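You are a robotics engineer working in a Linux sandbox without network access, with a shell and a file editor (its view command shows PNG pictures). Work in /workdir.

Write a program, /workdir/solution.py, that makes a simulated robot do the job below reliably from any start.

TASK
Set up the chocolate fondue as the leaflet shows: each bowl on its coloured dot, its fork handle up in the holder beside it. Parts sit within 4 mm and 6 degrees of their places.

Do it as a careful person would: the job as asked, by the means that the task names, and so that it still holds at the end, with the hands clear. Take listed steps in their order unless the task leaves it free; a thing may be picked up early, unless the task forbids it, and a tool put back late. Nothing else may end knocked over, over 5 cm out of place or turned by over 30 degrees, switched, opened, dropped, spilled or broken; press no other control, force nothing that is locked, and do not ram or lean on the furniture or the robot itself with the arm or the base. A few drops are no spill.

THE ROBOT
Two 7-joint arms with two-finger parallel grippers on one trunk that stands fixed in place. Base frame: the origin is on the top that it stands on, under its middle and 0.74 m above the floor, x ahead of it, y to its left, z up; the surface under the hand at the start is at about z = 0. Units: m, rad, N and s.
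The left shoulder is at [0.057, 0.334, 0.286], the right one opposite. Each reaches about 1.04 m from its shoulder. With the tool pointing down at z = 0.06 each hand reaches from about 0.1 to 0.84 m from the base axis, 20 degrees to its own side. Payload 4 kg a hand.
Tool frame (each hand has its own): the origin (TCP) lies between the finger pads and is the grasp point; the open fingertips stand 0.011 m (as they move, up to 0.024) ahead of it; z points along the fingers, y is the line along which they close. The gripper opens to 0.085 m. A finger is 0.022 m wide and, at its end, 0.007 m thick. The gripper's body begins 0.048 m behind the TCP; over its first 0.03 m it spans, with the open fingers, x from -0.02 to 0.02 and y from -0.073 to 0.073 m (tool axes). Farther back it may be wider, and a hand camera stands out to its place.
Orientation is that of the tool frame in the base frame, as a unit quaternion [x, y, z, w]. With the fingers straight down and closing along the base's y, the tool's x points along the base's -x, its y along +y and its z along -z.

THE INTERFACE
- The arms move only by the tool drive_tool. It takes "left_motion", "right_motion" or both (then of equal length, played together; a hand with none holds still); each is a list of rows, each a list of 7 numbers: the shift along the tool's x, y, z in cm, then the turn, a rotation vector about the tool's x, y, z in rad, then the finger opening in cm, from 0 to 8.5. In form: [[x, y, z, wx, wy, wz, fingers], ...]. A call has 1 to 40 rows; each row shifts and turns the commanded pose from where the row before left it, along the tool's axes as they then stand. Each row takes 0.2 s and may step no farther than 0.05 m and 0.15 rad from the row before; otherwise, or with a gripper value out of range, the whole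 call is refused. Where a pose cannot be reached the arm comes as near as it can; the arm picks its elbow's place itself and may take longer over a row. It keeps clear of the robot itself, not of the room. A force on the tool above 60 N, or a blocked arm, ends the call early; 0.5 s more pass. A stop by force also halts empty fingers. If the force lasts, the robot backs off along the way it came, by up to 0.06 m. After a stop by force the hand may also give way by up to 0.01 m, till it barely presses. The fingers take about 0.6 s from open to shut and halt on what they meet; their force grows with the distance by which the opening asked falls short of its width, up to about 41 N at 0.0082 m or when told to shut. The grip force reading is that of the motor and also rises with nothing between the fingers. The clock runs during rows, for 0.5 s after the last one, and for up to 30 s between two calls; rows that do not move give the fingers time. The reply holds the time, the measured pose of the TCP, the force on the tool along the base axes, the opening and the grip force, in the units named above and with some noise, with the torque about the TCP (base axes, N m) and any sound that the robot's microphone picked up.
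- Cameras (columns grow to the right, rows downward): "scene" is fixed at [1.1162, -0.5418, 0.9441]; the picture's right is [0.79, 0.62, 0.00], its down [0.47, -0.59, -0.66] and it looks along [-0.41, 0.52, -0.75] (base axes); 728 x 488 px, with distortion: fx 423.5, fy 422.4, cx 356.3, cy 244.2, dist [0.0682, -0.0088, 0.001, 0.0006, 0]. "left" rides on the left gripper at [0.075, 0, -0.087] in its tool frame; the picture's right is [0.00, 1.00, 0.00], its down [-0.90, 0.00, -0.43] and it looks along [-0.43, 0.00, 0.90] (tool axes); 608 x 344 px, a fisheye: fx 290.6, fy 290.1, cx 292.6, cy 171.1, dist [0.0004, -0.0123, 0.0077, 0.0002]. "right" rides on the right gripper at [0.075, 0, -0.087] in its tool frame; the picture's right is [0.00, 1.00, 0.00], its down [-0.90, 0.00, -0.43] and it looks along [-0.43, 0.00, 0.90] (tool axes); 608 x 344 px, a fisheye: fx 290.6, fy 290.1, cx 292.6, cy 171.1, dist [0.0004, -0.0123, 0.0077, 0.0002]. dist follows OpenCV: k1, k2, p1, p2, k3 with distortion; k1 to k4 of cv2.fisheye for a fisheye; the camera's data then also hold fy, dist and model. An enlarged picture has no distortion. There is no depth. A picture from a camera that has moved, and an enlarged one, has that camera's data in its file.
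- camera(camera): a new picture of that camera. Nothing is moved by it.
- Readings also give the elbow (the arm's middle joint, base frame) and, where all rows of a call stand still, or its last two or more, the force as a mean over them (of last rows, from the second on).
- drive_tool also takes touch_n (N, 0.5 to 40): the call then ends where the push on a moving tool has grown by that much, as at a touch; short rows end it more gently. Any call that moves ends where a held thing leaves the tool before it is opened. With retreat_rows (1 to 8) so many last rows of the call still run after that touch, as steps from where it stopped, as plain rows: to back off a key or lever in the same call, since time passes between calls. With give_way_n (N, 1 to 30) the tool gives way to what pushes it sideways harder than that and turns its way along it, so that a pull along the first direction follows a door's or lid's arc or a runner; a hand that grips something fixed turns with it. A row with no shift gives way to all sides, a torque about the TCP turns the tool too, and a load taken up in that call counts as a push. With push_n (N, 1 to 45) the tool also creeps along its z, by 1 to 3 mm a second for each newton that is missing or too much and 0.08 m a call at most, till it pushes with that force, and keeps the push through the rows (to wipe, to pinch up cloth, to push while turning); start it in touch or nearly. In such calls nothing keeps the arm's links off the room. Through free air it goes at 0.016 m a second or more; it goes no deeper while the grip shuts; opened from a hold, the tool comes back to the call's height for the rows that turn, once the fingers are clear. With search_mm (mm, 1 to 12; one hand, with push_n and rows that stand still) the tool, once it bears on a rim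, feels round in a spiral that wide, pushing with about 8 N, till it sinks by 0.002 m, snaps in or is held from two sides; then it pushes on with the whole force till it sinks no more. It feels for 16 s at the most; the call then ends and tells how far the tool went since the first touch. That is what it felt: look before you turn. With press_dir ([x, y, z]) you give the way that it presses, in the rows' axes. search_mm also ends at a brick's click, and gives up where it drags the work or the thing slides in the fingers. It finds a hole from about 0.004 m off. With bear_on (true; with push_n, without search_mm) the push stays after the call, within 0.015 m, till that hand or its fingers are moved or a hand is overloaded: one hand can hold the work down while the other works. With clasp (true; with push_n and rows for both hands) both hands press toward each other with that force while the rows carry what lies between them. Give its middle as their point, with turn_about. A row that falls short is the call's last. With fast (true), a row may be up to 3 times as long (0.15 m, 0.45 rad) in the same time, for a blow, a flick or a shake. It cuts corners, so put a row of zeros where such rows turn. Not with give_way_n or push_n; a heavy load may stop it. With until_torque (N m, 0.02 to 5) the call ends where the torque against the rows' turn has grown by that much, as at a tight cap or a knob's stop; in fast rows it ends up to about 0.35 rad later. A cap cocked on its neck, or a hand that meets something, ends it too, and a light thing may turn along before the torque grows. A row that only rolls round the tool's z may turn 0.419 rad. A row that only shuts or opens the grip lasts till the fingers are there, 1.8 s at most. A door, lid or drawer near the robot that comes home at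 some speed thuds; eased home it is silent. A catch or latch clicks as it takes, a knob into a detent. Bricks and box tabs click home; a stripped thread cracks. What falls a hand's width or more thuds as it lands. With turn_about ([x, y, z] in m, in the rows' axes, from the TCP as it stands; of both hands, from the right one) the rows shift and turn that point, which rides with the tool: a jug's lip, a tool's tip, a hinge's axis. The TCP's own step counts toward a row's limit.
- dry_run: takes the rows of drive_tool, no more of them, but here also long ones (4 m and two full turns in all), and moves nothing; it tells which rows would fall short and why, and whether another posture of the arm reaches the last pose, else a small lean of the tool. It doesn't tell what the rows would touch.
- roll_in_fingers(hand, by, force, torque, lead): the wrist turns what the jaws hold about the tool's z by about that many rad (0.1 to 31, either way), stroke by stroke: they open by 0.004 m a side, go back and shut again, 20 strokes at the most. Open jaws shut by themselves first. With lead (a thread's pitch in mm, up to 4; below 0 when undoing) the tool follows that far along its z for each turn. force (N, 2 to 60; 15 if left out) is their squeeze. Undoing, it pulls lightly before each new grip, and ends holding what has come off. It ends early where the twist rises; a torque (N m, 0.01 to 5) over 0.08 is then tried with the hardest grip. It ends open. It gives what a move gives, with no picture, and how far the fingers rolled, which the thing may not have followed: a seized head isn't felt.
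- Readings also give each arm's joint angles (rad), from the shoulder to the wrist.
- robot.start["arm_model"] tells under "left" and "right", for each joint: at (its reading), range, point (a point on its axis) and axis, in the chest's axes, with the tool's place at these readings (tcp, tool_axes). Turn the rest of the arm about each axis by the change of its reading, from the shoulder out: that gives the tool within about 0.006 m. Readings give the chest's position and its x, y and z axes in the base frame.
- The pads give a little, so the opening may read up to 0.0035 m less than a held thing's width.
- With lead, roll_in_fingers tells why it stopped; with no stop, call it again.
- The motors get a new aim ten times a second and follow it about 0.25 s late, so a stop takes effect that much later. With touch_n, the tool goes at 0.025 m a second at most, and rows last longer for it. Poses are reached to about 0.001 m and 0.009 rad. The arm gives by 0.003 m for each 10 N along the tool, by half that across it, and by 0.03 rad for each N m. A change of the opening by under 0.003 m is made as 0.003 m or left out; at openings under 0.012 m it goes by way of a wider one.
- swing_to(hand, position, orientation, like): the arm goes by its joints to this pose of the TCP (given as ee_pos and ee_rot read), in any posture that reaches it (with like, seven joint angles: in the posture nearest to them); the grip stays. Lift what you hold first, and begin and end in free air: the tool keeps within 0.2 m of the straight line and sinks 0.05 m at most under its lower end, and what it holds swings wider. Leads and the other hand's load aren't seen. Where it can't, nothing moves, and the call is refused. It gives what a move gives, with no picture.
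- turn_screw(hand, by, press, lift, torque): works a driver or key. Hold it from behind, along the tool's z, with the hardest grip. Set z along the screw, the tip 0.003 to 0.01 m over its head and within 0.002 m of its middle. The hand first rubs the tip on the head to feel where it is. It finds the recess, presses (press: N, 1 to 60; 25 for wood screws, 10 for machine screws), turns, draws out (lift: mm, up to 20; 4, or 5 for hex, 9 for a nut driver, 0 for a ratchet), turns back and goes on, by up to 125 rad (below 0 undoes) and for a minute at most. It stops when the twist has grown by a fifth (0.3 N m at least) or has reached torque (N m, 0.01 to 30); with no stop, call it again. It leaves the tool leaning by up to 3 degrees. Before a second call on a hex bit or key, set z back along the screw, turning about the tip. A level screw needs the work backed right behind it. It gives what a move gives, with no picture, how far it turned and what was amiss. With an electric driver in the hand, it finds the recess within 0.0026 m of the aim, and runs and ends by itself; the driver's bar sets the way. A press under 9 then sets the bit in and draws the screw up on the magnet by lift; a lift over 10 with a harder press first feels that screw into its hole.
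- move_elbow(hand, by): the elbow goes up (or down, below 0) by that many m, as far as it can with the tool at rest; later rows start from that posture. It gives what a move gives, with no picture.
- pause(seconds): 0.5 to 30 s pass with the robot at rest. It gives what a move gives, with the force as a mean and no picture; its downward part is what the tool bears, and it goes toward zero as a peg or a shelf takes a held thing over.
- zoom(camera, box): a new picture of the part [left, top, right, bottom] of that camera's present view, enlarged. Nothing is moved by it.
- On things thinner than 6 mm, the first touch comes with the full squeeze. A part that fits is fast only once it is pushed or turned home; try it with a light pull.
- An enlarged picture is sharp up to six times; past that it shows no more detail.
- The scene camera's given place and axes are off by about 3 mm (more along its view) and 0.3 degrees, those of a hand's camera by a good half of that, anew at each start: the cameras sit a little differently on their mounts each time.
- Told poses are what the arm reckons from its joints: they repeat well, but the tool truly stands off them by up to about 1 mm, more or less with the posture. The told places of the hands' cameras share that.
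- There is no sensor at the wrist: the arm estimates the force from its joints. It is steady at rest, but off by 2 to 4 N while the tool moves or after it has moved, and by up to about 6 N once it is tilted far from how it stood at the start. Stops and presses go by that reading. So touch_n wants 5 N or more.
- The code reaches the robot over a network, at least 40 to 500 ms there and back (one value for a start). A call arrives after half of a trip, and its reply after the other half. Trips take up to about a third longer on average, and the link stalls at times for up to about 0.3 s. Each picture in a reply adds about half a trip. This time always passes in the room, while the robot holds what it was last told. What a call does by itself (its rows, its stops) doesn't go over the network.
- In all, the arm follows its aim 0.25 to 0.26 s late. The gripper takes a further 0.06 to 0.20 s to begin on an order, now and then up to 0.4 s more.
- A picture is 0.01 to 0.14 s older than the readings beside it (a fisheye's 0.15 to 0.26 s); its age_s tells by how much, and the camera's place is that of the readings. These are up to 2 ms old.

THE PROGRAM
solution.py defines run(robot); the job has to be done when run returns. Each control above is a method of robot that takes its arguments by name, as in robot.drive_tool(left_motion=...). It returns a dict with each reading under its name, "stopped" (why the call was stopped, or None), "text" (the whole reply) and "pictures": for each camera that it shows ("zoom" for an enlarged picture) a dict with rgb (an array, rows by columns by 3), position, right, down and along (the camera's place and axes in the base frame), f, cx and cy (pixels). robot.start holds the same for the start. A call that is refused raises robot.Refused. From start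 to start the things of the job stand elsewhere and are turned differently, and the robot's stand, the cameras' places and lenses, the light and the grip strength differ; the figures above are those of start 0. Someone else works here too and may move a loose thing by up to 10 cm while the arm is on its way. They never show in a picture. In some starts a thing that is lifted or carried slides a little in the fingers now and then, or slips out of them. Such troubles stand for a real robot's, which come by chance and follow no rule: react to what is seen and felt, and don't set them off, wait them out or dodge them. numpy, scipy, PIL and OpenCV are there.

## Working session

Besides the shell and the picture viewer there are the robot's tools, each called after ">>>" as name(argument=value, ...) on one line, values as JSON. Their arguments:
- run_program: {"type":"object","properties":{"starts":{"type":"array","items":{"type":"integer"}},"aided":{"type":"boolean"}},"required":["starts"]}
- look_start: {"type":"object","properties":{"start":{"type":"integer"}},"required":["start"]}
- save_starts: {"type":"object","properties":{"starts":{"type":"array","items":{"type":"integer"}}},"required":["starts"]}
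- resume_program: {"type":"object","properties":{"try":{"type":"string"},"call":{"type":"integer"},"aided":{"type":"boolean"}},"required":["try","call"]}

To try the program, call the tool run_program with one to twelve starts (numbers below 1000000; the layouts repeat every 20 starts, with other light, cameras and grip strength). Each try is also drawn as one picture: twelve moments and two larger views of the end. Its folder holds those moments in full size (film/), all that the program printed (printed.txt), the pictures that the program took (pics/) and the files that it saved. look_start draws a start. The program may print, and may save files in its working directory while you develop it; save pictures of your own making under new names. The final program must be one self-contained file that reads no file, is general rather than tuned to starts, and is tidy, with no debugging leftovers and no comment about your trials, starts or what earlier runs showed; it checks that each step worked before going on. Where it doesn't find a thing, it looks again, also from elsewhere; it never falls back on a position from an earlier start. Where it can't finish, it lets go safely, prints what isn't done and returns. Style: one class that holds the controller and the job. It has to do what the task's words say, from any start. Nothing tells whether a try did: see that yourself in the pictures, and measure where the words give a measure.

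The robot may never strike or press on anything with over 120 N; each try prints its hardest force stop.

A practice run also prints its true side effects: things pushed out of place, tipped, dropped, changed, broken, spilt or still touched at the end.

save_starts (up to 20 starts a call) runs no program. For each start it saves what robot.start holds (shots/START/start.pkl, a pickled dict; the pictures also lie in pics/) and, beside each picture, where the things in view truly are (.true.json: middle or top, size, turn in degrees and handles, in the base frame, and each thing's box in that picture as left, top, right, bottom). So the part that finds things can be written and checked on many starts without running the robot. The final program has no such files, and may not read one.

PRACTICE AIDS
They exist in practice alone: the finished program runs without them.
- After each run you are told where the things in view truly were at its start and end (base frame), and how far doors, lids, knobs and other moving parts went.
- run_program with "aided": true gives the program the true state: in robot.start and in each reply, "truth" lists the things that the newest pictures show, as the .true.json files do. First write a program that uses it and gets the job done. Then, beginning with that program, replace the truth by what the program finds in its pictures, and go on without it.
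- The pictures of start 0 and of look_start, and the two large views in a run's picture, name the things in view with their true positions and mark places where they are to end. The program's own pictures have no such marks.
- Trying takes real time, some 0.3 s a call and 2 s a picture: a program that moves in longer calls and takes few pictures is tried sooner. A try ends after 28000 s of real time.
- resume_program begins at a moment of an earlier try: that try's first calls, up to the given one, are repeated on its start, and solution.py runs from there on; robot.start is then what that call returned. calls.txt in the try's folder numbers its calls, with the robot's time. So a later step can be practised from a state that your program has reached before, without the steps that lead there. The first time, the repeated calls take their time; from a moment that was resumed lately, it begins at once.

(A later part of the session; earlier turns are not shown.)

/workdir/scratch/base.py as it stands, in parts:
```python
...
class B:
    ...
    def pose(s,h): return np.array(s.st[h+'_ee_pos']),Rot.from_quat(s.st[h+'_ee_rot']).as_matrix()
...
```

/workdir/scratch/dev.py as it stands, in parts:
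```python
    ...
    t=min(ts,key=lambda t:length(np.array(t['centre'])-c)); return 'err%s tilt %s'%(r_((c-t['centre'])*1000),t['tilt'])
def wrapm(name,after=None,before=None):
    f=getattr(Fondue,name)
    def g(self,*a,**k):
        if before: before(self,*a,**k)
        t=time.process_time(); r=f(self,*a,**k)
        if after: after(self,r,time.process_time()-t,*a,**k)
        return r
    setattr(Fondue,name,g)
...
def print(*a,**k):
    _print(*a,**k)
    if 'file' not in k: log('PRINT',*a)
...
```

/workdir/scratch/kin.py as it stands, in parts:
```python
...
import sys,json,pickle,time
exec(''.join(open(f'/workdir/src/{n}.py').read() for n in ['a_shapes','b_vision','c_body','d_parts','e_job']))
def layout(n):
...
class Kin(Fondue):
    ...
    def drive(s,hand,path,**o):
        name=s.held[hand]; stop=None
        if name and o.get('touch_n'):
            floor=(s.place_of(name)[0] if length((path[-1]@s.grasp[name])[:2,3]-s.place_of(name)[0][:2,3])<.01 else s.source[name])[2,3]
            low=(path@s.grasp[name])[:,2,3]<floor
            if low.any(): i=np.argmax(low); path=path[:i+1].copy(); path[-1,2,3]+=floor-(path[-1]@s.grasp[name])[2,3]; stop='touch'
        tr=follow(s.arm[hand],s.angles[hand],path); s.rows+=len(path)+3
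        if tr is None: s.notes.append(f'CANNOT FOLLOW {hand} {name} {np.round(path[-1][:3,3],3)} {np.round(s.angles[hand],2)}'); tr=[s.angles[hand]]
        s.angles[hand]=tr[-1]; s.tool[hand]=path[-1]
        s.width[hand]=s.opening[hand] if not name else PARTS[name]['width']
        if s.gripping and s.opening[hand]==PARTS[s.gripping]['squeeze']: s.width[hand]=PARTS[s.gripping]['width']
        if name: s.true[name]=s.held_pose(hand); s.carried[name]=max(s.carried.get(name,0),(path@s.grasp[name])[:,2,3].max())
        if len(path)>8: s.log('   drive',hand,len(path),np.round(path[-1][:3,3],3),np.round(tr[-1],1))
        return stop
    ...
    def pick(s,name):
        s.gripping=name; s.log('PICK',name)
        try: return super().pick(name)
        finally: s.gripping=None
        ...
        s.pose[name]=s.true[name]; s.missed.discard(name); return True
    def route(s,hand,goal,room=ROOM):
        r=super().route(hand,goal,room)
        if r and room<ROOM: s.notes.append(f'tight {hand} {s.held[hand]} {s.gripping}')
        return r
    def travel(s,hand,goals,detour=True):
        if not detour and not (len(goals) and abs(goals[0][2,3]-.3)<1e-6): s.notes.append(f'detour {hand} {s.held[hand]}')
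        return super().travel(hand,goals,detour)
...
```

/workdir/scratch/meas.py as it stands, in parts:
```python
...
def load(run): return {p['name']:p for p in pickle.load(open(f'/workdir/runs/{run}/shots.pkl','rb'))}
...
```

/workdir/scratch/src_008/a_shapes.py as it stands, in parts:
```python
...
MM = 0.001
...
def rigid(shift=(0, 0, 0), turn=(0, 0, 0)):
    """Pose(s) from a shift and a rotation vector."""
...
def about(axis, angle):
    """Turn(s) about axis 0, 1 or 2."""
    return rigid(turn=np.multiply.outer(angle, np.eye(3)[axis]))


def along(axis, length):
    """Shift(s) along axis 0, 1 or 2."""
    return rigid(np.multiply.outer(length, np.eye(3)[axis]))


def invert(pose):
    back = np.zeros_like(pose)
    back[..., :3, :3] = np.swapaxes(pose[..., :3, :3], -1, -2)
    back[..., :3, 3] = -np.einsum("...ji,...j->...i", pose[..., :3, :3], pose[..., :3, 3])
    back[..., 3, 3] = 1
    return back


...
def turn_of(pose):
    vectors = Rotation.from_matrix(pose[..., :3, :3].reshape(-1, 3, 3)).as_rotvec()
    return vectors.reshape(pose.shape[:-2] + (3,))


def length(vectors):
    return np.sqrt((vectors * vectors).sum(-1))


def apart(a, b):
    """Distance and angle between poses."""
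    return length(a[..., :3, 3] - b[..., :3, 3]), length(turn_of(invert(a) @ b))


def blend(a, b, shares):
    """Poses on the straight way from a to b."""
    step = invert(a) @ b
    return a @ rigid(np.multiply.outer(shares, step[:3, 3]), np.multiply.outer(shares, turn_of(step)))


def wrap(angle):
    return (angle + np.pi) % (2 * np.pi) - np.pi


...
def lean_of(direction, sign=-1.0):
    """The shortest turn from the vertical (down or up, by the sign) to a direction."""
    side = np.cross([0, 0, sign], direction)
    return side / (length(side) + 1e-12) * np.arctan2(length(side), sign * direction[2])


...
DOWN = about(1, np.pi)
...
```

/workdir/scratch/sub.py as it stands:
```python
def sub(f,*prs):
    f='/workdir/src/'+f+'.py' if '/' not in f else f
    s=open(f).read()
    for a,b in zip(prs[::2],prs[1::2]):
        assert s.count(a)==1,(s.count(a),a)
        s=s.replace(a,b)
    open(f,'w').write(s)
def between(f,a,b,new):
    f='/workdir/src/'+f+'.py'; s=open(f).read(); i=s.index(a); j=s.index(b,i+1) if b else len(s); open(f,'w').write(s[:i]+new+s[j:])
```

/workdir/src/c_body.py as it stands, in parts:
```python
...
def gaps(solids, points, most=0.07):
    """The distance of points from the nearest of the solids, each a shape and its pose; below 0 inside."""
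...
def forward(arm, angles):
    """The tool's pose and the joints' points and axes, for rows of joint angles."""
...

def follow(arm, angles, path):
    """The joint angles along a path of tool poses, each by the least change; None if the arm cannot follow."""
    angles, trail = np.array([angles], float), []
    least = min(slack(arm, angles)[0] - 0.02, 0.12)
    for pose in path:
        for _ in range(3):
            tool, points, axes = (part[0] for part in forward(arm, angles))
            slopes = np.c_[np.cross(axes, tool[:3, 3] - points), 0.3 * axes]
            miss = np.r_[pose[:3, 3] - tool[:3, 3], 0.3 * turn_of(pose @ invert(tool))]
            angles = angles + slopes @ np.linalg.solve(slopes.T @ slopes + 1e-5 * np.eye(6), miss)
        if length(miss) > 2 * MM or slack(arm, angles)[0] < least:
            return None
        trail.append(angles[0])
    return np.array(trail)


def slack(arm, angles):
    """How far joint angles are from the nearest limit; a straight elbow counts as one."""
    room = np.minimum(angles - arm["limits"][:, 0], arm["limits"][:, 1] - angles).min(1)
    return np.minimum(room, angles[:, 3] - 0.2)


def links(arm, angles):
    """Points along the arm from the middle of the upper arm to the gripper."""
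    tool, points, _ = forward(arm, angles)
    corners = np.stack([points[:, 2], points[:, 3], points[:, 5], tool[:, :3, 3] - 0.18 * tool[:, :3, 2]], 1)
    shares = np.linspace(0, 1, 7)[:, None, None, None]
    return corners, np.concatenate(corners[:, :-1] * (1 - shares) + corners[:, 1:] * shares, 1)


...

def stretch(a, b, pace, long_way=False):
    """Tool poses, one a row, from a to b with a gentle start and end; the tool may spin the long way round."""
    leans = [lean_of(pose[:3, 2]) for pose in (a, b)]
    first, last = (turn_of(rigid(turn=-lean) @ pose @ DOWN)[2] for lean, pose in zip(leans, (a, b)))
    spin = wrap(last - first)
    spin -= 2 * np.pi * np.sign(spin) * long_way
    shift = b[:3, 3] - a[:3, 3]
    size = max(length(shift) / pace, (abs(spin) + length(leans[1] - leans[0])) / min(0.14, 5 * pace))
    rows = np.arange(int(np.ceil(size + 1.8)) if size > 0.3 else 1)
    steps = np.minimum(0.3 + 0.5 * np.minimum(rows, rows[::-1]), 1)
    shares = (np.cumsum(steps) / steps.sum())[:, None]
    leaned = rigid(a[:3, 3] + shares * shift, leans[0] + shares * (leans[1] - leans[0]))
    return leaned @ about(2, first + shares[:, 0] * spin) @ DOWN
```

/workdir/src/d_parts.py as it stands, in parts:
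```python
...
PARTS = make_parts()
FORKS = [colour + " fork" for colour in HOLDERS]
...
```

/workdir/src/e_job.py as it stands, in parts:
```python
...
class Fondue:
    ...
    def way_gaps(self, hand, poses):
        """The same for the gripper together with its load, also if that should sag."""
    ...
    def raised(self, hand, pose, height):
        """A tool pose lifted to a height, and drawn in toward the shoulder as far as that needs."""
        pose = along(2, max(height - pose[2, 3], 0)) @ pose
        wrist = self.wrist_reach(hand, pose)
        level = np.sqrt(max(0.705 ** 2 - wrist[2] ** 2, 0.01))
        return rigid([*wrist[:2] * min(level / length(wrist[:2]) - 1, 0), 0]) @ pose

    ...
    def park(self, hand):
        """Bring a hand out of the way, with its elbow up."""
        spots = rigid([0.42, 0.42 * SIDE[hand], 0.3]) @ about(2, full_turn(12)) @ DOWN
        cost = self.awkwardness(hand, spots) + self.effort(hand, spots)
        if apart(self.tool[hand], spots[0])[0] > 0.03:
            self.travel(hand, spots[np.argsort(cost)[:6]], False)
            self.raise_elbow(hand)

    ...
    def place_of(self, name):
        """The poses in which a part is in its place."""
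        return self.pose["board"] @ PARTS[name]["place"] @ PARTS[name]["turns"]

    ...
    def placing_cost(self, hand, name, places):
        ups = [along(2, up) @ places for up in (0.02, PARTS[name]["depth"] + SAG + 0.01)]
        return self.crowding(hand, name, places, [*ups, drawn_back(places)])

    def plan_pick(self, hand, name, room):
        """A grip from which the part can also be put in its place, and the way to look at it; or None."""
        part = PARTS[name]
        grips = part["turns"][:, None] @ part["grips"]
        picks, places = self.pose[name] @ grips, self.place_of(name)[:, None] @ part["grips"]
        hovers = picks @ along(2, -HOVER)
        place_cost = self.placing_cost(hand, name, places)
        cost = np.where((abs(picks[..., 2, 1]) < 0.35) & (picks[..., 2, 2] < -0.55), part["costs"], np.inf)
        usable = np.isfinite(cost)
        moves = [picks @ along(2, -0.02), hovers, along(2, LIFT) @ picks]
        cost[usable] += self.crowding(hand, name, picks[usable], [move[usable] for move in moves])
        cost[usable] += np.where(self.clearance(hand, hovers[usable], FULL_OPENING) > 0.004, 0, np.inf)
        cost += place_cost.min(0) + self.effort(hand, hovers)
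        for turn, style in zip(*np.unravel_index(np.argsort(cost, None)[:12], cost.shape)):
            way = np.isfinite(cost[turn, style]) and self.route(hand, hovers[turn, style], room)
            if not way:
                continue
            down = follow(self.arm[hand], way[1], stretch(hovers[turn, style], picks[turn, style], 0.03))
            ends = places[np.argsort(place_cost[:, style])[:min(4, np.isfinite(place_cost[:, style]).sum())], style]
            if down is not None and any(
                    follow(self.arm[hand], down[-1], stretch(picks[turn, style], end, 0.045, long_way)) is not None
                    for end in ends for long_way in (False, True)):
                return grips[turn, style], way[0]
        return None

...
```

```bash
cd /workdir; python3 -c "
import pickle; s=pickle.load(open('shots/0/start.pkl','rb')); print(s['arm_model']['left']['range'], s['arm_model']['right']['range'])"; grep -h "drive l" runs/008_start0/log.txt | awk 'length>120' | tail -22 | cut -c1-170; cat > scratch/t7.py <<'EOF'
import sys; sys.argv=['x']; __name__='k'; exec(open('/workdir/scratch/kin.py').read())
def solutions(arm,pose,n=40):
    rng=np.random.default_rng(0); q=rng.uniform(-1,1,(n,7))*[1,.5,1.6,.7,3,1.9,3]+[0,.9,0,1.4,0,0,0]
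    for it in range(40):
        tool,pts,ax=forward(arm,q); J=np.concatenate([np.cross(ax,tool[:,None,:3,3]-pts),.3*ax],2)
        miss=np.c_[pose[:3,3]-tool[:,:3,3],.3*turn_of(pose@invert(tool))]
        dq=(J@np.linalg.solve(J.transpose(0,2,1)@J+1e-3*np.eye(6),miss[...,None]))[...,0]
        q=wrap(q+dq*np.minimum(1,.5/(length(dq)+1e-9))[:,None])
    return q[(length(miss)<1e-3)&(slack(arm,q)>.1)&(q[:,1]>0)&(abs(q[:,2])<1.7)]
for n in (0,1,2,4):
    k=Kin(n); k.pose=dict(k.true); b=k.pose['board']; print('layout',n,np.round(b[:2,3],2))
    for name in PARTS:
        if name not in FORKS: k.pose[name]=k.place_of(name)[0]
    k.tool['right']=rigid([.42,-.42,.3])@DOWN
    for name in FORKS[:1]+FORKS[2:3]:
        g=PARTS[name]['grips'][1]; pl=k.place_of(name)@g; c=k.placing_cost('left',name,pl)
        for i in np.argsort(c)[:3]:
            if np.isfinite(c[i]):
                Q=solutions(k.arm['left'],pl[i]); Q=Q[np.argsort(Q[:,2])]
                print(name,'head',round(np.degrees(np.arctan2(pl[i][1,2],pl[i][0,2]))),'cost %.1f'%c[i],'n',len(Q)); 
                for sg in (1,-1):
                    R_=Q[Q[:,5]*sg>0]
                    if len(R_): print('     ',np.round(R_[[0,len(R_)//2,-1]],1).tolist())
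EOF
python3 scratch/t7.py
```

```text
[[-3.05433, 3.05433], [-2.19911, 2.19911], [-3.05433, 3.05433], [0.03491, 2.53073], [-3.05433, 3.05433], [-2.04204, 2.04204], [-3.05433, 3.05433]] [[-3.05433, 3.05433], [-2.19911, 2.19911], [-3.05433, 3.05433], [0.03491, 2.53073], [-3.05433, 3.05433], [-2.04204, 2.04204], [-3.05433, 3.05433]]
  23.0 #8    drive l 35  [548.0, -6.0, 131.0] err [0.0, -1.2, 1.3] 0.003 w85.3 F [-0.9, -0.6, 0.3] [0.2, 1.0, -0.9, 1.2, 0.7, 1.3, 1.2]
  27.3 #10    drive l 15  [548.0, -5.0, 241.0] err [-0.9, 0.3, 0.6] 0.003 w85.3 F [-0.5, 0.1, 0.9] [0.4, 0.8, -0.6, 1.0, 0.4, 1.5, -0.2]
  31.6 #12    drive l 15  [548.0, -5.0, 129.0] err [-0.7, 0.5, -1.1] 0.007 w85.3 F [0.1, 0.0, 0.5] [0.5, 0.8, -0.2, 1.2, 0.2, 1.1, -1.8]
 314.4 #165    drive l 37  [521.0, -121.0, 73.0] err [1.3, -0.2, -3.1] 0.008 w54.7 F [-0.9, 0.2, -0.2] [0.6, 1.1, -0.6, 0.9, 0.6, 1.2, 0.2]
 335.6 #177    drive l 23  [736.0, 424.0, 106.0] err [1.2, -0.7, -0.2] 0.003 w85.3 F [0.3, -0.4, 1.7] [-0.2, 1.0, -0.1, 0.8, -0.1, 1.2, 1.3]
 353.5 #185    drive l 35  [598.0, -114.0, 74.0] err [-0.9, 0.2, -1.8] 0.006 w54.7 F [0.3, -1.1, 0.2] [0.5, 1.1, -0.2, 0.8, 0.1, 1.2, 1.1]
 401.7 #200    drive l 23  [650.0, 429.0, 108.0] err [0.5, 0.4, 0.1] 0.002 w85.3 F [0.1, -1.8, 0.8] [-0.3, 0.9, -0.2, 1.2, 0.2, 1.1, 1.9]
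 416.9 #208    drive l 21  [501.0, 101.0, 75.0] err [0.7, -0.9, -1.6] 0.003 w55.1 F [-0.4, -1.4, 0.5] [0.3, 0.7, -0.3, 1.6, 0.2, 0.8, 1.3]
 603.4 #311    drive l 34  [636.0, -53.0, 241.0] err [0.2, 0.1, -0.3] 0.005 w11.5 F [1.0, 3.0, 5.4] [-0.2, 1.4, -0.9, 1.0, -0.8, 1.2, 2.1]
 648.1 #328    drive l 16  [419.0, 420.0, 301.0] err [-0.7, -0.2, 0.6] 0.003 w85.3 F [1.9, -1.4, 1.7] [-0.6, 0.2, -0.4, 1.7, 0.1, 1.3, 1.7]
 773.6 #371    drive l 31  [666.0, 426.0, 223.0] err [0.3, -0.0, 1.0] 0.005 w85.3 F [0.3, -0.9, 1.5] [0.0, 0.8, 0.5, 0.9, -0.4, 1.5, -1.7]
 784.9 #375    drive l 15  [569.0, 462.0, 212.0] err [-0.3, -0.3, 0.2] 0.006 w85.3 F [-0.7, -1.3, 2.5] [-0.2, 0.8, 0.2, 1.0, -0.2, 1.6, -0.3]
 816.0 #390    drive l 25  [471.0, 76.0, 200.0] err [0.9, -0.7, 0.4] 0.005 w11.5 F [0.1, 2.2, 5.2] [-0.7, 1.4, -1.1, 1.8, -0.4, 0.8, 2.1]
 863.4 #412    drive l 15  [418.0, 420.0, 300.0] err [-1.8, 0.3, 0.2] 0.006 w85.3 F [0.6, -0.9, 0.5] [0.0, 0.2, 0.3, 1.7, -0.1, 1.3, 1.9]
 994.8 #463    drive l 15  [720.0, 266.0, 105.0] err [-1.9, -2.0, -2.5] 0.009 w85.3 F [0.3, -1.6, 1.6] [0.2, 1.1, 0.7, 0.8, -0.8, 1.5, 0.4]
1011.8 #471    drive l 29  [612.0, 87.0, 239.0] err [-0.2, -0.5, -0.8] 0.004 w11.9 F [2.5, 2.1, 4.4] [-0.1, 0.9, 0.0, 1.8, -1.8, 1.5, 2.8]
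1037.1 #477    drive l 29  [718.0, 250.0, 76.0] err [0.5, -1.3, -0.2] 0.006 w11.9 F [-1.0, -1.3, 2.4] [0.2, 1.1, 0.6, 0.8, -0.8, 1.4, 0.4]
layout 0 [ 0.55 -0.01]
green fork head -71 cost 1.0 n 17
      [[-0.5, 1.9, -1.4, 2.2, -2.9, 0.4, -1.4], [-0.1, 1.2, -0.5, 2.2, -2.1, 1.2, -2.8], [0.1, 1.1, -0.2, 2.2, -2.2, 1.5, -2.9]]
      [[-0.5, 1.9, -1.4, 2.2, 0.2, -0.4, 1.7], [-0.0, 1.2, -0.4, 2.2, 1.0, -1.3, 0.3], [0.5, 1.1, 0.2, 2.2, 0.9, -1.8, -0.0]]
green fork head -86 cost 1.1 n 17
      [[-0.5, 2.1, -1.7, 1.9, 1.3, 0.3, 0.7], [-0.6, 1.9, -1.5, 1.9, 0.3, 0.1, 1.6], [0.5, 1.1, 0.4, 2.0, -2.0, 1.9, 2.9]]
      [[-0.5, 2.1, -1.7, 1.9, -1.8, -0.3, -2.5], [-0.0, 1.1, -0.3, 1.9, 1.4, -1.3, -0.0], [0.5, 1.1, 0.4, 2.0, 1.1, -1.9, -0.2]]
yellow fork head -101 cost 0.1 n 15
      [[-0.8, 1.9, -1.5, 1.7, 0.3, 0.9, 1.6], [-0.4, 1.2, -0.4, 1.7, -1.1, 1.4, 2.7], [-0.0, 1.1, 0.1, 1.7, -1.4, 1.8, 2.9]]
      [[-0.5, 1.3, -0.7, 1.7, 2.3, -1.1, -0.6], [-0.1, 1.1, -0.0, 1.7, 1.9, -1.6, -0.3], [0.1, 1.1, 0.3, 1.7, 1.7, -1.9, -0.3]]
yellow fork head -116 cost 0.1 n 15
      [[-0.6, 1.9, -1.7, 1.4, 0.3, 1.3, 1.5], [-0.3, 1.3, -0.5, 1.4, -0.8, 1.5, 2.5], [-0.0, 1.2, 0.1, 1.4, -1.2, 1.9, 2.7]]
      [[-0.5, 1.4, -0.9, 1.4, 2.6, -1.3, -0.9], [-0.1, 1.2, -0.2, 1.4, 2.1, -1.7, -0.6], [-0.0, 1.2, -0.0, 1.4, 2.0, -1.8, -0.5]]
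yellow fork head -86 cost 0.1 n 13
      [[-0.9, 1.9, -1.5, 2.0, 0.5, 0.5, 1.4], [-0.9, 1.8, -1.3, 2.0, -0.0, 0.4, 1.9], [-0.8, 1.4, -1.0, 2.0, -0.9, 0.7, 2.7]]
      [[-0.9, 1.9, -1.4, 2.0, -2.8, -0.4, -1.6], [-0.2, 1.1, -0.1, 2.0, 1.7, -1.5, -0.1], [0.1, 1.1, 0.3, 2.0, 1.5, -1.9, -0.1]]
layout 1 [ 0.48 -0.01]
green fork head -75 cost 1.4 n 19
      [[-0.5, 1.7, -1.2, 2.3, -2.5, 0.6, -1.8], [0.1, 1.1, -0.3, 2.4, -2.1, 1.5, -2.7], [0.5, 1.1, 0.1, 2.4, -2.2, 1.9, -2.9]]
      [[-0.5, 1.9, -1.3, 2.3, 0.3, -0.5, 1.7], [-0.0, 1.2, -0.4, 2.3, 1.0, -1.4, 0.5], [0.5, 1.1, 0.2, 2.4, 1.0, -1.9, 0.2]]
green fork head -90 cost 1.5 n 15
      [[-0.6, 2.0, -1.5, 2.1, 1.5, 0.2, 0.5], [-0.6, 1.9, -1.4, 2.1, 0.6, 0.0, 1.3], [-0.6, 1.9, -1.4, 2.1, 0.0, 0.0, 1.9]]
      [[-0.6, 2.0, -1.5, 2.1, -1.7, -0.2, -2.6], [-0.0, 1.1, -0.3, 2.1, 1.4, -1.3, 0.1], [0.4, 1.1, 0.2, 2.1, 1.3, -1.8, -0.0]]
yellow fork head -105 cost 0.1 n 15
      [[-0.8, 2.0, -1.7, 1.8, 0.6, 0.9, 1.3], [-0.8, 1.6, -1.2, 1.8, -0.1, 0.8, 2.0], [-0.3, 1.1, -0.3, 1.9, -1.1, 1.4, 2.9]]
      [[-0.8, 1.8, -1.4, 1.8, -2.9, -0.8, -1.5], [-0.2, 1.1, -0.1, 1.9, 2.0, -1.6, -0.2], [0.1, 1.1, 0.3, 1.9, 1.8, -1.9, -0.1]]
yellow fork head -120 cost 0.1 n 14
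      [[-0.7, 1.9, -1.6, 1.6, 0.4, 1.2, 1.5], [-0.3, 1.2, -0.5, 1.6, -0.8, 1.5, 2.5], [0.0, 1.1, 0.1, 1.6, -1.1, 1.8, 2.8]]
      [[-0.5, 1.4, -0.9, 1.6, 2.7, -1.3, -0.9], [-0.2, 1.2, -0.2, 1.6, 2.2, -1.6, -0.4], [-0.0, 1.1, 0.0, 1.6, 2.1, -1.8, -0.4]]
yellow fork head -135 cost 0.2 n 10
      [[-0.5, 1.8, -1.6, 1.3, 0.2, 1.5, 1.6], [-0.3, 1.4, -0.9, 1.3, -0.4, 1.6, 2.2], [-0.0, 1.2, -0.2, 1.3, -0.8, 1.9, 2.6]]
      [[-0.3, 1.4, -0.8, 1.3, 2.7, -1.6, -0.9], [-0.1, 1.3, -0.3, 1.3, 2.4, -1.8, -0.7], [-0.0, 1.2, -0.1, 1.3, 2.3, -1.9, -0.5]]
layout 2 [0.5  0.04]
green fork head -77 cost 1.2 n 19
      [[-0.7, 2.0, -1.4, 2.3, 2.9, 0.2, -0.9], [-0.2, 1.2, -0.4, 2.3, -1.9, 1.3, -2.8], [0.2, 1.1, 0.1, 2.3, -1.9, 1.8, -3.0]]
      [[-0.7, 1.9, -1.3, 2.3, 0.2, -0.2, 1.7], [-0.1, 1.1, -0.3, 2.3, 1.2, -1.4, 0.3], [0.3, 1.1, 0.2, 2.3, 1.2, -1.9, 0.1]]
green fork head -92 cost 1.3 n 13
      [[-0.7, 2.1, -1.7, 2.0, 1.1, 0.5, 0.9], [-0.7, 1.9, -1.4, 2.0, 0.3, 0.3, 1.6], [-0.6, 1.4, -1.0, 2.0, -1.2, 0.6, 2.9]]
      [[-0.7, 1.9, -1.4, 2.0, -2.8, -0.3, -1.6], [0.1, 1.1, 0.0, 2.0, 1.5, -1.6, -0.0], [0.3, 1.1, 0.3, 2.0, 1.4, -1.8, -0.1]]
yellow fork head -107 cost 0.1 n 16
      [[-0.9, 2.0, -1.7, 1.7, 0.4, 1.1, 1.4], [-0.4, 1.2, -0.4, 1.7, -0.9, 1.5, 2.7], [-0.1, 1.1, 0.2, 1.7, -1.2, 1.8, 2.9]]
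      [[-0.7, 1.4, -0.9, 1.7, 2.6, -1.2, -0.8], [-0.3, 1.1, -0.1, 1.7, 2.1, -1.6, -0.3], [-0.0, 1.1, 0.3, 1.7, 1.9, -1.9, -0.2]]
yellow fork head -92 cost 0.1 n 13
      [[-1.0, 2.1, -1.7, 2.0, 0.7, 0.8, 1.2], [-1.0, 1.7, -1.3, 2.0, -0.0, 0.7, 1.9], [-0.6, 1.1, -0.4, 2.0, -1.1, 1.3, 2.9]]
      [[-1.0, 1.8, -1.4, 2.0, -2.9, -0.7, -1.5], [-0.3, 1.1, -0.0, 2.0, 1.9, -1.6, -0.1], [-0.0, 1.1, 0.4, 2.0, 1.8, -1.9, -0.0]]
yellow fork head -122 cost 0.1 n 14
      [[-0.7, 1.9, -1.6, 1.4, 0.3, 1.4, 1.6], [-0.4, 1.3, -0.5, 1.4, -0.7, 1.6, 2.5], [-0.1, 1.2, 0.1, 1.4, -1.0, 1.9, 2.7]]
      [[-0.5, 1.4, -0.8, 1.4, 2.7, -1.5, -0.9], [-0.2, 1.2, -0.2, 1.4, 2.3, -1.8, -0.5], [-0.1, 1.2, 0.1, 1.4, 2.1, -1.9, -0.4]]
layout 4 [0.5  0.04]
green fork head -80 cost 1.2 n 20
      [[-0.8, 2.1, -1.5, 2.3, 2.1, 0.3, -0.1], [-0.3, 1.2, -0.5, 2.3, -1.8, 1.2, -2.8], [0.2, 1.1, 0.1, 2.3, -1.8, 1.7, -3.0]]
      [[-0.8, 1.9, -1.3, 2.3, 0.2, -0.1, 1.8], [-0.1, 1.1, -0.3, 2.3, 1.4, -1.4, 0.3], [0.3, 1.1, 0.3, 2.3, 1.3, -1.9, 0.1]]
green fork head -95 cost 1.2 n 14
      [[-0.7, 2.1, -1.7, 2.0, 0.9, 0.6, 1.0], [-0.7, 1.8, -1.3, 2.0, -0.1, 0.4, 1.9], [-0.5, 1.3, -0.8, 2.0, -1.2, 0.8, 2.9]]
      [[-0.7, 1.9, -1.4, 2.0, -2.8, -0.4, -1.6], [0.0, 1.1, -0.0, 2.0, 1.6, -1.6, -0.1], [0.3, 1.1, 0.3, 2.0, 1.5, -1.8, -0.1]]
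yellow fork head -95 cost 0.1 n 14
      [[-1.0, 2.1, -1.7, 1.9, 0.6, 0.9, 1.3], [-1.0, 1.7, -1.3, 1.9, -0.1, 0.8, 1.9], [-0.5, 1.1, -0.2, 1.9, -1.1, 1.4, 2.9]]
      [[-1.0, 1.8, -1.4, 1.9, -2.9, -0.8, -1.5], [-0.3, 1.1, -0.0, 1.9, 1.9, -1.6, -0.1], [-0.0, 1.1, 0.4, 1.9, 1.8, -1.9, -0.0]]
yellow fork head -110 cost 0.1 n 15
      [[-0.9, 1.9, -1.6, 1.6, 0.4, 1.2, 1.5], [-0.4, 1.2, -0.4, 1.6, -0.9, 1.5, 2.7], [-0.1, 1.1, 0.1, 1.7, -1.1, 1.9, 2.9]]
      [[-0.7, 1.4, -0.9, 1.6, 2.6, -1.3, -0.8], [-0.3, 1.1, -0.2, 1.6, 2.2, -1.7, -0.4], [-0.2, 1.1, 0.0, 1.6, 2.1, -1.8, -0.3]]
yellow fork head -125 cost 0.1 n 11
      [[-0.7, 1.8, -1.6, 1.3, 0.3, 1.5, 1.6], [-0.6, 1.5, -1.0, 1.4, -0.3, 1.5, 2.1], [-0.2, 1.2, -0.2, 1.4, -0.8, 1.8, 2.6]]
      [[-0.5, 1.4, -0.8, 1.4, 2.7, -1.6, -0.9], [-0.3, 1.2, -0.3, 1.4, 2.3, -1.8, -0.6], [-0.2, 1.2, -0.1, 1.4, 2.3, -1.9, -0.5]]
```

```bash
cd /workdir
python3 - <<'EOF'
import sys; sys.path.insert(0,'scratch')
from sub import *
between('a_shapes','def blend(','def wrap','''def refined(path):
    """A path of poses with each step cut in three."""
    steps = invert(path[:-1]) @ path[1:]
    third = rigid(steps[:, :3, 3] / 3, turn_of(steps) / 3)
    between = np.stack([path[:-1], path[:-1] @ third, path[:-1] @ third @ third], 1)
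    return np.concatenate([between.reshape(-1, 4, 4), path[-1:]])


''')
between('c_body','def follow(','def slack','''def approach(arm, angles, pose):
    """One step of rows of joint angles toward a tool pose, by the least change; and how far off they were."""
    tool, points, axes = forward(arm, angles)
    slopes = np.concatenate([np.cross(axes, tool[:, None, :3, 3] - points), 0.3 * axes], 2)
    miss = np.c_[pose[:3, 3] - tool[:, :3, 3], 0.3 * turn_of(pose @ invert(tool))]
    step = (slopes @ np.linalg.solve(slopes.transpose(0, 2, 1) @ slopes + 1e-5 * np.eye(6), miss[..., None]))[..., 0]
    return angles + step * 0.5 / np.maximum(length(step), 0.5)[:, None], length(miss)


def follow(arm, angles, path, spare=0.12):
    """The joint angles along a path of tool poses; None if the arm cannot follow with so much to spare."""
    angles, trail = np.array([angles], float), []
    least = min(slack(arm, angles)[0] - 0.02, spare)
    for pose in path:
        for _ in range(3):
            angles, miss = approach(arm, angles, pose)
        if miss[0] > 2 * MM or slack(arm, angles)[0] < least:
            return None
        trail.append(angles[0])
    return np.array(trail)


def postures(arm, pose):
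    """The roomiest joint angles with the elbow up that reach a tool pose, for each of the wrist's two ways."""
    angles = np.array([[0, 0.8, elbow, 1.5, twist, bend, roll] for elbow in (-0.5, 0.5) for twist in (-1.3, 0, 1.3)
                       for bend in (-1.3, 1.3) for roll in (-1.8, 0, 1.8)])
    for _ in range(18):
        angles, miss = approach(arm, wrap(angles), pose)
    room = np.minimum(slack(arm, angles), 0.6)
    order = np.argsort(0.3 * abs(angles[:, 2]) - room)
    angles = angles[order[((miss < MM) & (room > 0.22) & (angles[:, 1] > 0) & (abs(angles[:, 2]) < 1.2))[order]]]
    return angles[np.sort(np.unique(angles[:, 5] > 0, return_index=True)[1])]


''')
between('c_body','def stretch(',None,'''def eased(size):
    """The shares of a way, so many rows long, that are done after each row, with a gentle start and end."""
    rows = np.arange(int(np.ceil(size + 1.8)) if size > 0.3 else 1)
    steps = np.minimum(0.3 + 0.5 * np.minimum(rows, rows[::-1]), 1)
    return np.cumsum(steps) / steps.sum()


def stretch(a, b, pace, long_way=False):
    """Tool poses, one a row, straight from a to b; the tool may spin the long way round."""
    leans = [lean_of(pose[:3, 2]) for pose in (a, b)]
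    first, last = (turn_of(rigid(turn=-lean) @ pose @ DOWN)[2] for lean, pose in zip(leans, (a, b)))
    spin = wrap(last - first)
    spin -= 2 * np.pi * np.sign(spin) * long_way
    shift = b[:3, 3] - a[:3, 3]
    shares = eased(max(length(shift) / pace, (abs(spin) + length(leans[1] - leans[0])) / min(0.14, 5 * pace)))[:, None]
    leaned = rigid(a[:3, 3] + shares * shift, leans[0] + shares * (leans[1] - leans[0]))
    return leaned @ about(2, first + shares[:, 0] * spin) @ DOWN


def sweep(arm, angles, posture, a, b, pace):
    """Tool poses, one a row, from a to b: straight in place, and turning as the joints would toward a posture."""
    shares = np.linspace(0, 1, 60)
    turns = forward(arm, angles + shares[:, None] * (posture - angles))[0]
    sizes = np.maximum(apart(turns[:-1], turns[1:])[1] / 0.13, apart(a, b)[0] / 59 / pace) + 1e-6
    shares = np.interp(eased(sizes.sum()), np.r_[0, np.cumsum(sizes)] / sizes.sum(), shares)[:, None]
    path = forward(arm, angles + shares * (posture - angles))[0]
    path[:, :3, 3] = a[:3, 3] + shares * (b[:3, 3] - a[:3, 3])
    return path
''')
between('e_job','    def route(','    def travel(','''    def ways(self, hand, goal):
        """Paths to a tool pose, the plainest first: straight, by ever greater heights, then with the wrist turned over."""
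        start, arm = self.tool[hand], self.arm[hand]
        pace = 0.03 if self.held[hand] else 0.045
        heights = max(start[2, 3], goal[2, 3]) + np.array([0, 0.03, 0.06, 0.1, 0.15, 0.21, 0.28])
        corners = [(start, goal)] + [(self.raised(hand, start, z), self.raised(hand, goal, z)) for z in heights[heights < 0.5]]
        for by_joints, (first, last) in itertools.product((False, True), corners):
            up, down = stretch(start, first, pace), stretch(last, goal, pace)
            if by_joints:
                angles = follow(arm, self.angles[hand], up)
                ends = postures(arm, last) if angles is not None else []
                middles = [sweep(arm, angles[-1], end, first, last, pace) for end in ends]
            else:
                middles = [stretch(first, last, pace, long_way) for long_way in (False, True)]
            for middle in middles:
                yield np.concatenate([up, middle, down])

    def route(self, hand, goal, room=ROOM):
        """A free way to a tool pose that the arm can follow, with its last joint angles; or None.

        Near its ends, a way needs no more room than there is at those ends.
        """
        arm, solids = self.arm[hand], self.solids(hand)
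        for path in self.ways(hand, goal):
            trail = follow(arm, self.angles[hand], path)
            if trail is None or slack(arm, trail[-1:])[0] < 0.1 + 10 * room:
                continue
            gap = gaps(solids, links(arm, trail)[1]).min(1)
            if gap.min() < min(0.042 + room, gap[0] - 0.002):
                continue
            fine = refined(np.concatenate([self.tool[hand][None], path]))
            gap = self.way_gaps(hand, fine)
            gone = np.r_[0, np.cumsum(np.dot([1, 0.1], apart(fine[:-1], fine[1:])))]
            ends = np.minimum(gap[0] + 6 * room * gone, gap[-1] + 6 * room * (gone[-1] - gone))
            if (gap > np.minimum(room, ends) - 0.002).all():
                return path, trail[-1]
        return None

''')
sub('e_job','''            if down is not None and any(
                    follow(self.arm[hand], down[-1], stretch(picks[turn, style], end, 0.045, long_way)) is not None
                    for end in ends for long_way in (False, True)):
''','''            if down is not None and any(len(postures(self.arm[hand], end)) for end in ends):
''')
sub('/workdir/scratch/kin.py',"tr=follow(s.arm[hand],s.angles[hand],path); s.rows","tr=follow(s.arm[hand],s.angles[hand],path,0.0); s.rows",
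"        if name: s.true[name]","        st=apart(np.concatenate([t0[None],path[:-1]]),path)\n        if st[0].max()>.05 or st[1].max()>.15: s.notes.append(f'STEP {st[0].max():.3f} {st[1].max():.3f}')\n        if name: s.true[name]","name=s.held[hand]; stop=None","name=s.held[hand]; stop=None; t0=s.tool[hand]")
EOF
export OMP_NUM_THREADS=1 OPENBLAS_NUM_THREADS=1; time python3 scratch/kin.py 0 v | sed -n '/PICK green fork/,$p' | head -70
```

```text
PICK green fork
   elbow left [ 0.4  1.   0.2  0.9 -0.3  1.6 -0.6]
   drive left 11 [0.71  0.192 0.108] [ 0.4  1.1  0.3  0.8  0.   1.4 -0.1]
PUT left green fork
   drive left 18 [0.42 0.42 0.3 ] [ 0.   0.2  0.3  1.7 -0.1  1.3  0.3]
green fork: the left arm finds no free way
   drive left 18 [0.712 0.21  0.096] [ 0.4  1.1  0.3  0.8  0.   1.3 -0.1]
   drive left 20 [0.712 0.21  0.041] [ 0.4  1.1  0.3  0.8  0.   1.2 -0.1]
PICK green fork
PUT left green fork
   drive left 18 [0.42 0.42 0.3 ] [-0.   0.2  0.3  1.7 -0.   1.3  0.3]
green fork: the left arm finds no free way
   drive left 18 [0.712 0.21  0.096] [ 0.4  1.1  0.2  0.8  0.   1.3 -0.1]
   drive left 20 [0.712 0.21  0.041] [ 0.4  1.1  0.2  0.8  0.   1.2 -0.2]
PICK green fork
PUT left green fork
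   drive left 18 [0.42 0.42 0.3 ] [-0.   0.2  0.3  1.7 -0.   1.3  0.3]
green fork: the left arm finds no free way
   drive left 18 [0.712 0.21  0.096] [ 0.4  1.1  0.2  0.8  0.1  1.3 -0.1]
   drive left 20 [0.712 0.21  0.041] [ 0.4  1.1  0.2  0.8  0.1  1.2 -0.2]
PICK green fork
PUT left green fork
   drive left 18 [0.42 0.42 0.3 ] [-0.   0.2  0.3  1.7 -0.   1.3  0.3]
green fork: the left arm finds no free way
   drive left 18 [0.712 0.21  0.096] [ 0.4  1.1  0.2  0.8  0.1  1.3 -0.1]
   drive left 20 [0.712 0.21  0.041] [ 0.4  1.1  0.2  0.8  0.1  1.2 -0.2]
PICK green fork
PUT left green fork
   drive left 18 [0.42 0.42 0.3 ] [-0.   0.2  0.2  1.7 -0.   1.3  0.3]
green fork: the left arm finds no free way
   drive left 18 [0.712 0.21  0.096] [ 0.4  1.1  0.2  0.8  0.1  1.3 -0.2]
   drive left 20 [0.712 0.21  0.041] [ 0.4  1.1  0.2  0.8  0.1  1.2 -0.2]
PICK red fork
PUT left red fork
   drive left 35 [ 0.634 -0.053  0.249] [-0.2  1.4 -0.9  1.  -0.7  1.2  2. ]
   drive right 30 [ 0.622 -0.12   0.277] [ 0.2  0.6  0.   1.1 -0.3  1.3 -1.9]
   drive right 48 [ 0.584 -0.089  0.277] [-0.1  0.7 -1.   1.4  0.7  1.1  2.5]
   drive left 16 [ 0.634 -0.053  0.184] [-0.2  1.5 -0.9  1.  -0.7  1.2  2.1]
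   drive left 25 [ 0.491 -0.025  0.237] [ 0.2  0.7 -1.1  2.2 -1.1 -1.2  0.9]
PICK yellow fork
   drive right 46 [ 0.42 -0.42  0.3 ] [-0.2  0.2  0.   1.7 -0.   1.3 -1.8]
   elbow left [ 0.8  0.4 -0.2  2.2 -1.  -0.7  0.6]
   drive left 16 [0.724 0.281 0.108] [ 0.1  1.1 -0.2  0.8  0.5  1.3 -0.2]
PUT left yellow fork
   drive left 44 [0.473 0.076 0.249] [-0.7  1.4 -1.2  1.7 -0.4  0.9  2.1]
   drive right 14 [0.478 0.009 0.277] [ 0.3  0.5 -0.3  1.3 -0.1  1.2 -1.9]
   drive right 46 [0.423 0.04  0.277] [ 0.1  0.7 -1.3  1.6  0.9  1.3  1.9]
   drive left 16 [0.473 0.076 0.184] [-0.7  1.5 -1.1  1.7 -0.4  0.9  2.2]
   drive left 27 [0.514 0.071 0.31 ] [ 0.3  0.7 -0.2  0.9 -0.1  1.8 -0.8]
PICK blue fork
   drive right 46 [ 0.42 -0.42  0.3 ] [-0.5  0.2 -0.3  1.7  0.1  1.3 -1.9]
   drive left 12 [0.688 0.272 0.109] [-0.1  1.1 -0.3  0.7  0.   1.5  0.1]
PUT left blue fork
   drive left 23 [0.615 0.087 0.208] [ 0.2  1.   0.5  1.8  1.2 -1.7 -0.5]
   drive right 15 [0.613 0.019 0.277] [ 0.2  0.8 -0.5  0.9  0.1  1.3 -2.3]
   drive right 44 [0.575 0.051 0.277] [ 0.2  0.9 -1.3  1.1  1.1  1.5  2.3]
   drive left 16 [0.615 0.087 0.143] [ 0.2  1.1  0.5  1.8  1.2 -1.7 -0.4]
   drive left 9 [0.598 0.209 0.237] [ 0.2  0.8  0.8  1.6  1.7 -1.7 -0.8]
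   drive left 9 [0.55  0.192 0.237] [ 0.4  0.6  0.9  2.1  1.6 -1.4 -0.7]
   drive left 11 [0.42 0.42 0.3 ] [ 0.8  0.4  1.4  1.7  2.8 -1.4 -1.4]
   elbow left [ 0.4  0.2  0.8  1.7  3.  -1.3 -1.7]
   drive right 11 [0.447 0.03  0.318] [ 0.3  0.7 -1.2  1.3  0.9  1.6  1.4]
   drive right 15 [ 0.554 -0.035  0.339] [ 0.   0.8 -1.2  0.9  0.6  1.6  0.9]
PICK green fork
   drive right 13 [ 0.42 -0.42  0.3 ] [-1.2  0.5 -1.4  1.7  0.5  1.4  1.2]
   elbow right [-0.8  0.2 -0.6  1.7  0.1  1.3  1.7]
   elbow left [ 0.4  0.2  0.8  1.7  3.  -1.3 -1.7]
   elbow left [ 0.4  0.2  0.8  1.7  3.  -1.3 -1.7]
   elbow right [-0.8  0.2 -0.6  1.7  0.1  1.3  1.7]
   elbow right [-0.8  0.2 -0.6  1.7  0.1  1.3  1.7]
real	0m41.959s
user	0m40.652s
sys	0m0.509s
```

```bash
cd /workdir; cat > scratch/t7.py <<'EOF'
import sys; sys.argv=['x']; __name__='k'; exec(open('/workdir/scratch/kin.py').read())
k=Kin(0); k.pose=dict(k.true)
for name in PARTS:
    if name not in FORKS: k.pose[name]=k.place_of(name)[0]; k.done.add(name); k.true[name]=k.pose[name]
k.park('right'); name='green fork'; k.pick(name); hand='left'; arm=k.arm[hand]
above = along(2, PARTS[name]["depth"] + SAG + 0.008)
places = k.place_of(name) @ invert(k.grasp[name]); cost=k.placing_cost(hand,name,places); print(np.round(cost,1))
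for i in np.argsort(cost)[:2]:
  goal=above@places[i]; print('goal',np.round(goal[:3,3],3),np.round(goal[:3,2],2),np.round(postures(arm,goal),1))
  for path in k.ways(hand,goal):
    tr=follow(arm,k.angles[hand],path)
    if tr is None:
        n=max(n for n in range(len(path)) if follow(arm,k.angles[hand],path[:n]) is not None); print(len(path),'top %.2f'%path[:,2,3].max(),'fails at',n,np.round(follow(arm,k.angles[hand],path[:n])[-1],1)); continue
    print(len(path),'top %.2f'%path[:,2,3].max(),np.round(tr[-1],1),'links %.3f'%gaps(k.solids(hand),links(arm,tr)[1]).min(),np.round(k.way_gaps(hand,path)*1000).astype(int).tolist())
EOF
python3 scratch/t7.py
```

```text
[inf inf inf inf inf inf inf inf inf inf inf inf inf inf inf inf inf 1.1
 1.  inf inf inf inf inf]
goal [ 0.473 -0.065  0.249] [ 0.33 -0.95 -0.  ] [[ 0.3  0.9 -0.   2.3  0.9 -1.5 -0. ]
 [-0.2  1.1 -0.8  2.2 -2.2  1.  -2.8]]
25 top 0.25 [-0.4  1.3 -1.1  2.2  0.8 -0.8  0.7] links 0.070 [38, 40, 40, 40, 40, 40, 40, 40, 40, 39, 26, 14, 5, 2, 1, 2, -1, -3, 2, 0, 17, 24, 15, 19, 19]
54 top 0.25 fails at 44 [-0.6  1.7 -1.7  2.1 -0.9 -0.6 -2.9]
31 top 0.25 [-0.4  1.4 -1.2  2.2  0.7 -0.6  0.9] links 0.070 [40, 40, 40, 40, 40, 40, 40, 40, 40, 40, 40, 40, 40, 40, 40, 40, 40, 40, 40, 40, 40, 35, 26, 18, 14, 6, 17, 27, 18, 19, 19]
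60 top 0.25 [-0.3  1.2 -0.9  2.2 -2.3  0.9 -2.6] links 0.070 [40, 40, 40, 40, 40, 40, 40, 40, 40, 40, 40, 40, 40, 40, 40, 40, 40, 40, 40, 40, 40, 40, 40, 40, 40, 40, 40, 40, 40, 40, 40, 40, 40, 40, 40, 40, 40, 40, 40, 40, 40, 40, 40, 40, 40, 40, 40, 40, 35, 17, 3, 2, -3, -7, -6, 1, 25, 18, 19, 19]
35 top 0.28 [-0.5  1.4 -1.3  2.2  0.6 -0.6  1. ] links 0.070 [40, 40, 40, 40, 40, 40, 40, 40, 40, 40, 40, 40, 40, 40, 40, 40, 40, 40, 40, 40, 40, 40, 40, 40, 40, 33, 25, 20, 27, 37, 40, 40, 40, 25, 19]
64 top 0.28 [-0.2  1.1 -0.8  2.2 -2.2  1.  -2.8] links 0.070 [40, 40, 40, 40, 40, 40, 40, 40, 40, 40, 40, 40, 40, 40, 40, 40, 40, 40, 40, 40, 40, 40, 40, 40, 40, 40, 40, 40, 40, 40, 40, 40, 40, 40, 40, 40, 40, 40, 40, 40, 40, 40, 40, 40, 40, 40, 40, 40, 40, 40, 40, 39, 19, 13, 25, 20, 7, 3, 26, 40, 40, 40, 25, 19]
37 top 0.31 [-0.5  1.5 -1.3  2.2  0.5 -0.6  1.1] links 0.070 [40, 40, 40, 40, 40, 40, 40, 40, 40, 40, 40, 40, 40, 40, 40, 40, 40, 40, 40, 40, 40, 40, 40, 40, 40, 40, 40, 40, 34, 34, 40, 40, 40, 40, 40, 27, 19]
66 top 0.31 fails at 59 [-0.2  0.7 -0.7  2.2 -2.2  1.  -2.9]
40 top 0.35 [-0.5  1.6 -1.4  2.2  0.4 -0.5  1.2] links 0.058 [40, 40, 40, 40, 40, 40, 40, 40, 40, 40, 40, 40, 40, 40, 40, 40, 40, 40, 40, 40, 40, 40, 40, 40, 40, 40, 40, 40, 40, 40, 40, 40, 40, 40, 40, 40, 40, 40, 26, 19]
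69 top 0.35 fails at 53 [-0.2  0.4 -0.4  2.1 -1.7  0.8 -2.9]
43 top 0.40 [-0.5  1.7 -1.5  2.2  0.2 -0.5  1.5] links 0.052 [40, 40, 40, 40, 40, 40, 40, 40, 40, 40, 40, 40, 40, 40, 40, 40, 40, 40, 40, 40, 40, 40, 40, 40, 40, 40, 40, 40, 40, 40, 40, 40, 40, 40, 40, 40, 40, 40, 40, 40, 40, 27, 19]
72 top 0.40 fails at 48 [-0.1  0.2 -0.3  1.8 -1.1  0.9 -2.9]
47 top 0.46 fails at 12 [ 0.1  0.6 -0.4  0.8  0.5  1.9 -0.2]
76 top 0.46 fails at 12 [ 0.1  0.6 -0.4  0.8  0.5  1.9 -0.2]
21 top 0.25 [ 0.3  0.9  0.   2.3  0.9 -1.6 -0. ] links 0.070 [38, 40, 40, 40, 38, 35, 33, 34, 29, 29, 25, 17, 4, 1, -3, -4, -6, 17, 15, 19, 19]
42 top 0.25 fails at 6 [ 0.1  1.3 -0.5  0.4  0.3  1.8 -0.5]
27 top 0.25 [ 0.3  0.9  0.   2.3  0.9 -1.6 -0. ] links 0.070 [40, 40, 40, 40, 40, 40, 40, 40, 40, 40, 40, 40, 40, 40, 40, 40, 40, 40, 40, 28, 6, -5, -5, 15, 18, 19, 19]
48 top 0.25 fails at 10 [ 0.2  1.1 -0.4  0.4  0.4  1.9 -0.3]
31 top 0.28 fails at 19 [ 0.2  0.3 -0.3  2.   1.2  0.1 -0.7]
53 top 0.28 fails at 12 [ 0.2  1.  -0.5  0.4  0.4  1.9 -0.3]
33 top 0.31 fails at 20 [ 0.2  0.2 -0.3  2.   1.2  0.1 -0.8]
46 top 0.31 fails at 12 [ 0.2  0.9 -0.4  0.5  0.5  1.9 -0.1]
36 top 0.35 fails at 21 [ 0.2  0.1 -0.4  2.   1.1  0.2 -0.8]
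47 top 0.35 fails at 13 [ 0.2  0.8 -0.4  0.5  0.5  1.9 -0.1]
40 top 0.40 fails at 24 [ 0.2  0.  -0.5  2.   1.2  0.2 -0.9]
49 top 0.40 fails at 13 [ 0.2  0.7 -0.4  0.6  0.5  1.9 -0.2]
goal [ 0.478 -0.064  0.249] [ 0.07 -1.   -0.  ] [[ 0.1  0.9 -0.2  2.   1.3 -1.4 -0.2]
 [ 0.5  0.9  0.4  2.  -2.   1.8  2.8]]
27 top 0.25 [-0.5  1.7 -1.5  2.   0.6  0.1  1.1] links 0.024 [38, 40, 40, 40, 40, 40, 40, 40, 40, 40, 40, 40, 31, 21, 11, 8, 4, 3, 1, 0, 3, -1, 16, 24, 16, 19, 19]
53 top 0.25 fails at 44 [-0.3  0.9 -0.6  1.9 -1.4  0.8 -2.9]
33 top 0.25 [-0.5  1.7 -1.5  2.   0.4  0.1  1.3] links 0.024 [40, 40, 40, 40, 40, 40, 40, 40, 40, 40, 40, 40, 40, 40, 40, 40, 40, 40, 40, 40, 40, 40, 40, 35, 25, 18, 14, 4, 16, 27, 18, 19, 19]
59 top 0.25 fails at 49 [-0.2  0.8 -0.5  1.9 -1.4  0.9 -2.9]
37 top 0.28 [-0.5  1.7 -1.5  2.   0.4  0.1  1.4] links 0.030 [40, 40, 40, 40, 40, 40, 40, 40, 40, 40, 40, 40, 40, 40, 40, 40, 40, 40, 40, 40, 40, 40, 40, 40, 40, 40, 40, 32, 24, 18, 26, 36, 40, 40, 40, 25, 19]
63 top 0.28 fails at 49 [-0.2  0.7 -0.5  1.8 -1.3  0.9 -2.9]
39 top 0.31 [-0.5  1.7 -1.5  2.   0.3  0.1  1.4] links 0.033 [40, 40, 40, 40, 40, 40, 40, 40, 40, 40, 40, 40, 40, 40, 40, 40, 40, 40, 40, 40, 40, 40, 40, 40, 40, 40, 40, 40, 40, 38, 32, 33, 40, 40, 40, 40, 40, 27, 19]
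65 top 0.31 fails at 48 [-0.2  0.6 -0.4  1.8 -1.2  1.  -2.9]
42 top 0.35 [-0.5  1.7 -1.5  2.   0.1  0.1  1.6] links 0.033 [40, 40, 40, 40, 40, 40, 40, 40, 40, 40, 40, 40, 40, 40, 40, 40, 40, 40, 40, 40, 40, 40, 40, 40, 40, 40, 40, 40, 40, 40, 40, 40, 40, 40, 40, 40, 40, 40, 40, 40, 26, 19]
68 top 0.35 fails at 47 [-0.1  0.5 -0.3  1.7 -1.1  1.  -2.9]
45 top 0.40 [-0.5  1.7 -1.5  2.  -0.1  0.1  1.8] links 0.033 [40, 40, 40, 40, 40, 40, 40, 40, 40, 40, 40, 40, 40, 40, 40, 40, 40, 40, 40, 40, 40, 40, 40, 40, 40, 40, 40, 40, 40, 40, 40, 40, 40, 40, 40, 40, 40, 40, 40, 40, 40, 40, 40, 27, 19]
71 top 0.40 fails at 46 [-0.1  0.4 -0.3  1.5 -0.9  1.2 -2.9]
49 top 0.46 fails at 12 [ 0.1  0.6 -0.4  0.8  0.5  1.9 -0.2]
75 top 0.46 fails at 12 [ 0.1  0.6 -0.4  0.8  0.5  1.9 -0.2]
22 top 0.25 fails at 8 [ 0.3  0.6 -0.2  1.8  1.2  0.3 -0.9]
32 top 0.25 fails at 4 [ 0.2  1.2 -0.4  0.5  0.6  1.7 -0.1]
29 top 0.25 fails at 16 [ 0.4  0.4 -0.2  2.   1.4  0.3 -1.1]
38 top 0.25 fails at 10 [ 0.2  1.1 -0.4  0.3  0.5  1.9  0. ]
33 top 0.28 fails at 18 [ 0.3  0.3 -0.3  2.   1.4  0.4 -1.1]
40 top 0.28 fails at 12 [ 0.2  1.  -0.5  0.4  0.5  1.9  0. ]
36 top 0.31 fails at 20 [ 0.3  0.2 -0.3  2.   1.6  0.3 -1.2]
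42 top 0.31 fails at 12 [ 0.2  0.9 -0.4  0.5  0.5  1.8 -0.1]
39 top 0.35 fails at 22 [ 0.3  0.1 -0.3  2.1  2.   0.3 -1.6]
45 top 0.35 fails at 13 [ 0.2  0.8 -0.4  0.5  0.5  1.9 -0.1]
43 top 0.40 fails at 25 [ 0.3  0.  -0.4  2.1  2.   0.4 -1.7]
47 top 0.40 fails at 13 [ 0.2  0.7 -0.4  0.6  0.5  1.9 -0.2]
```

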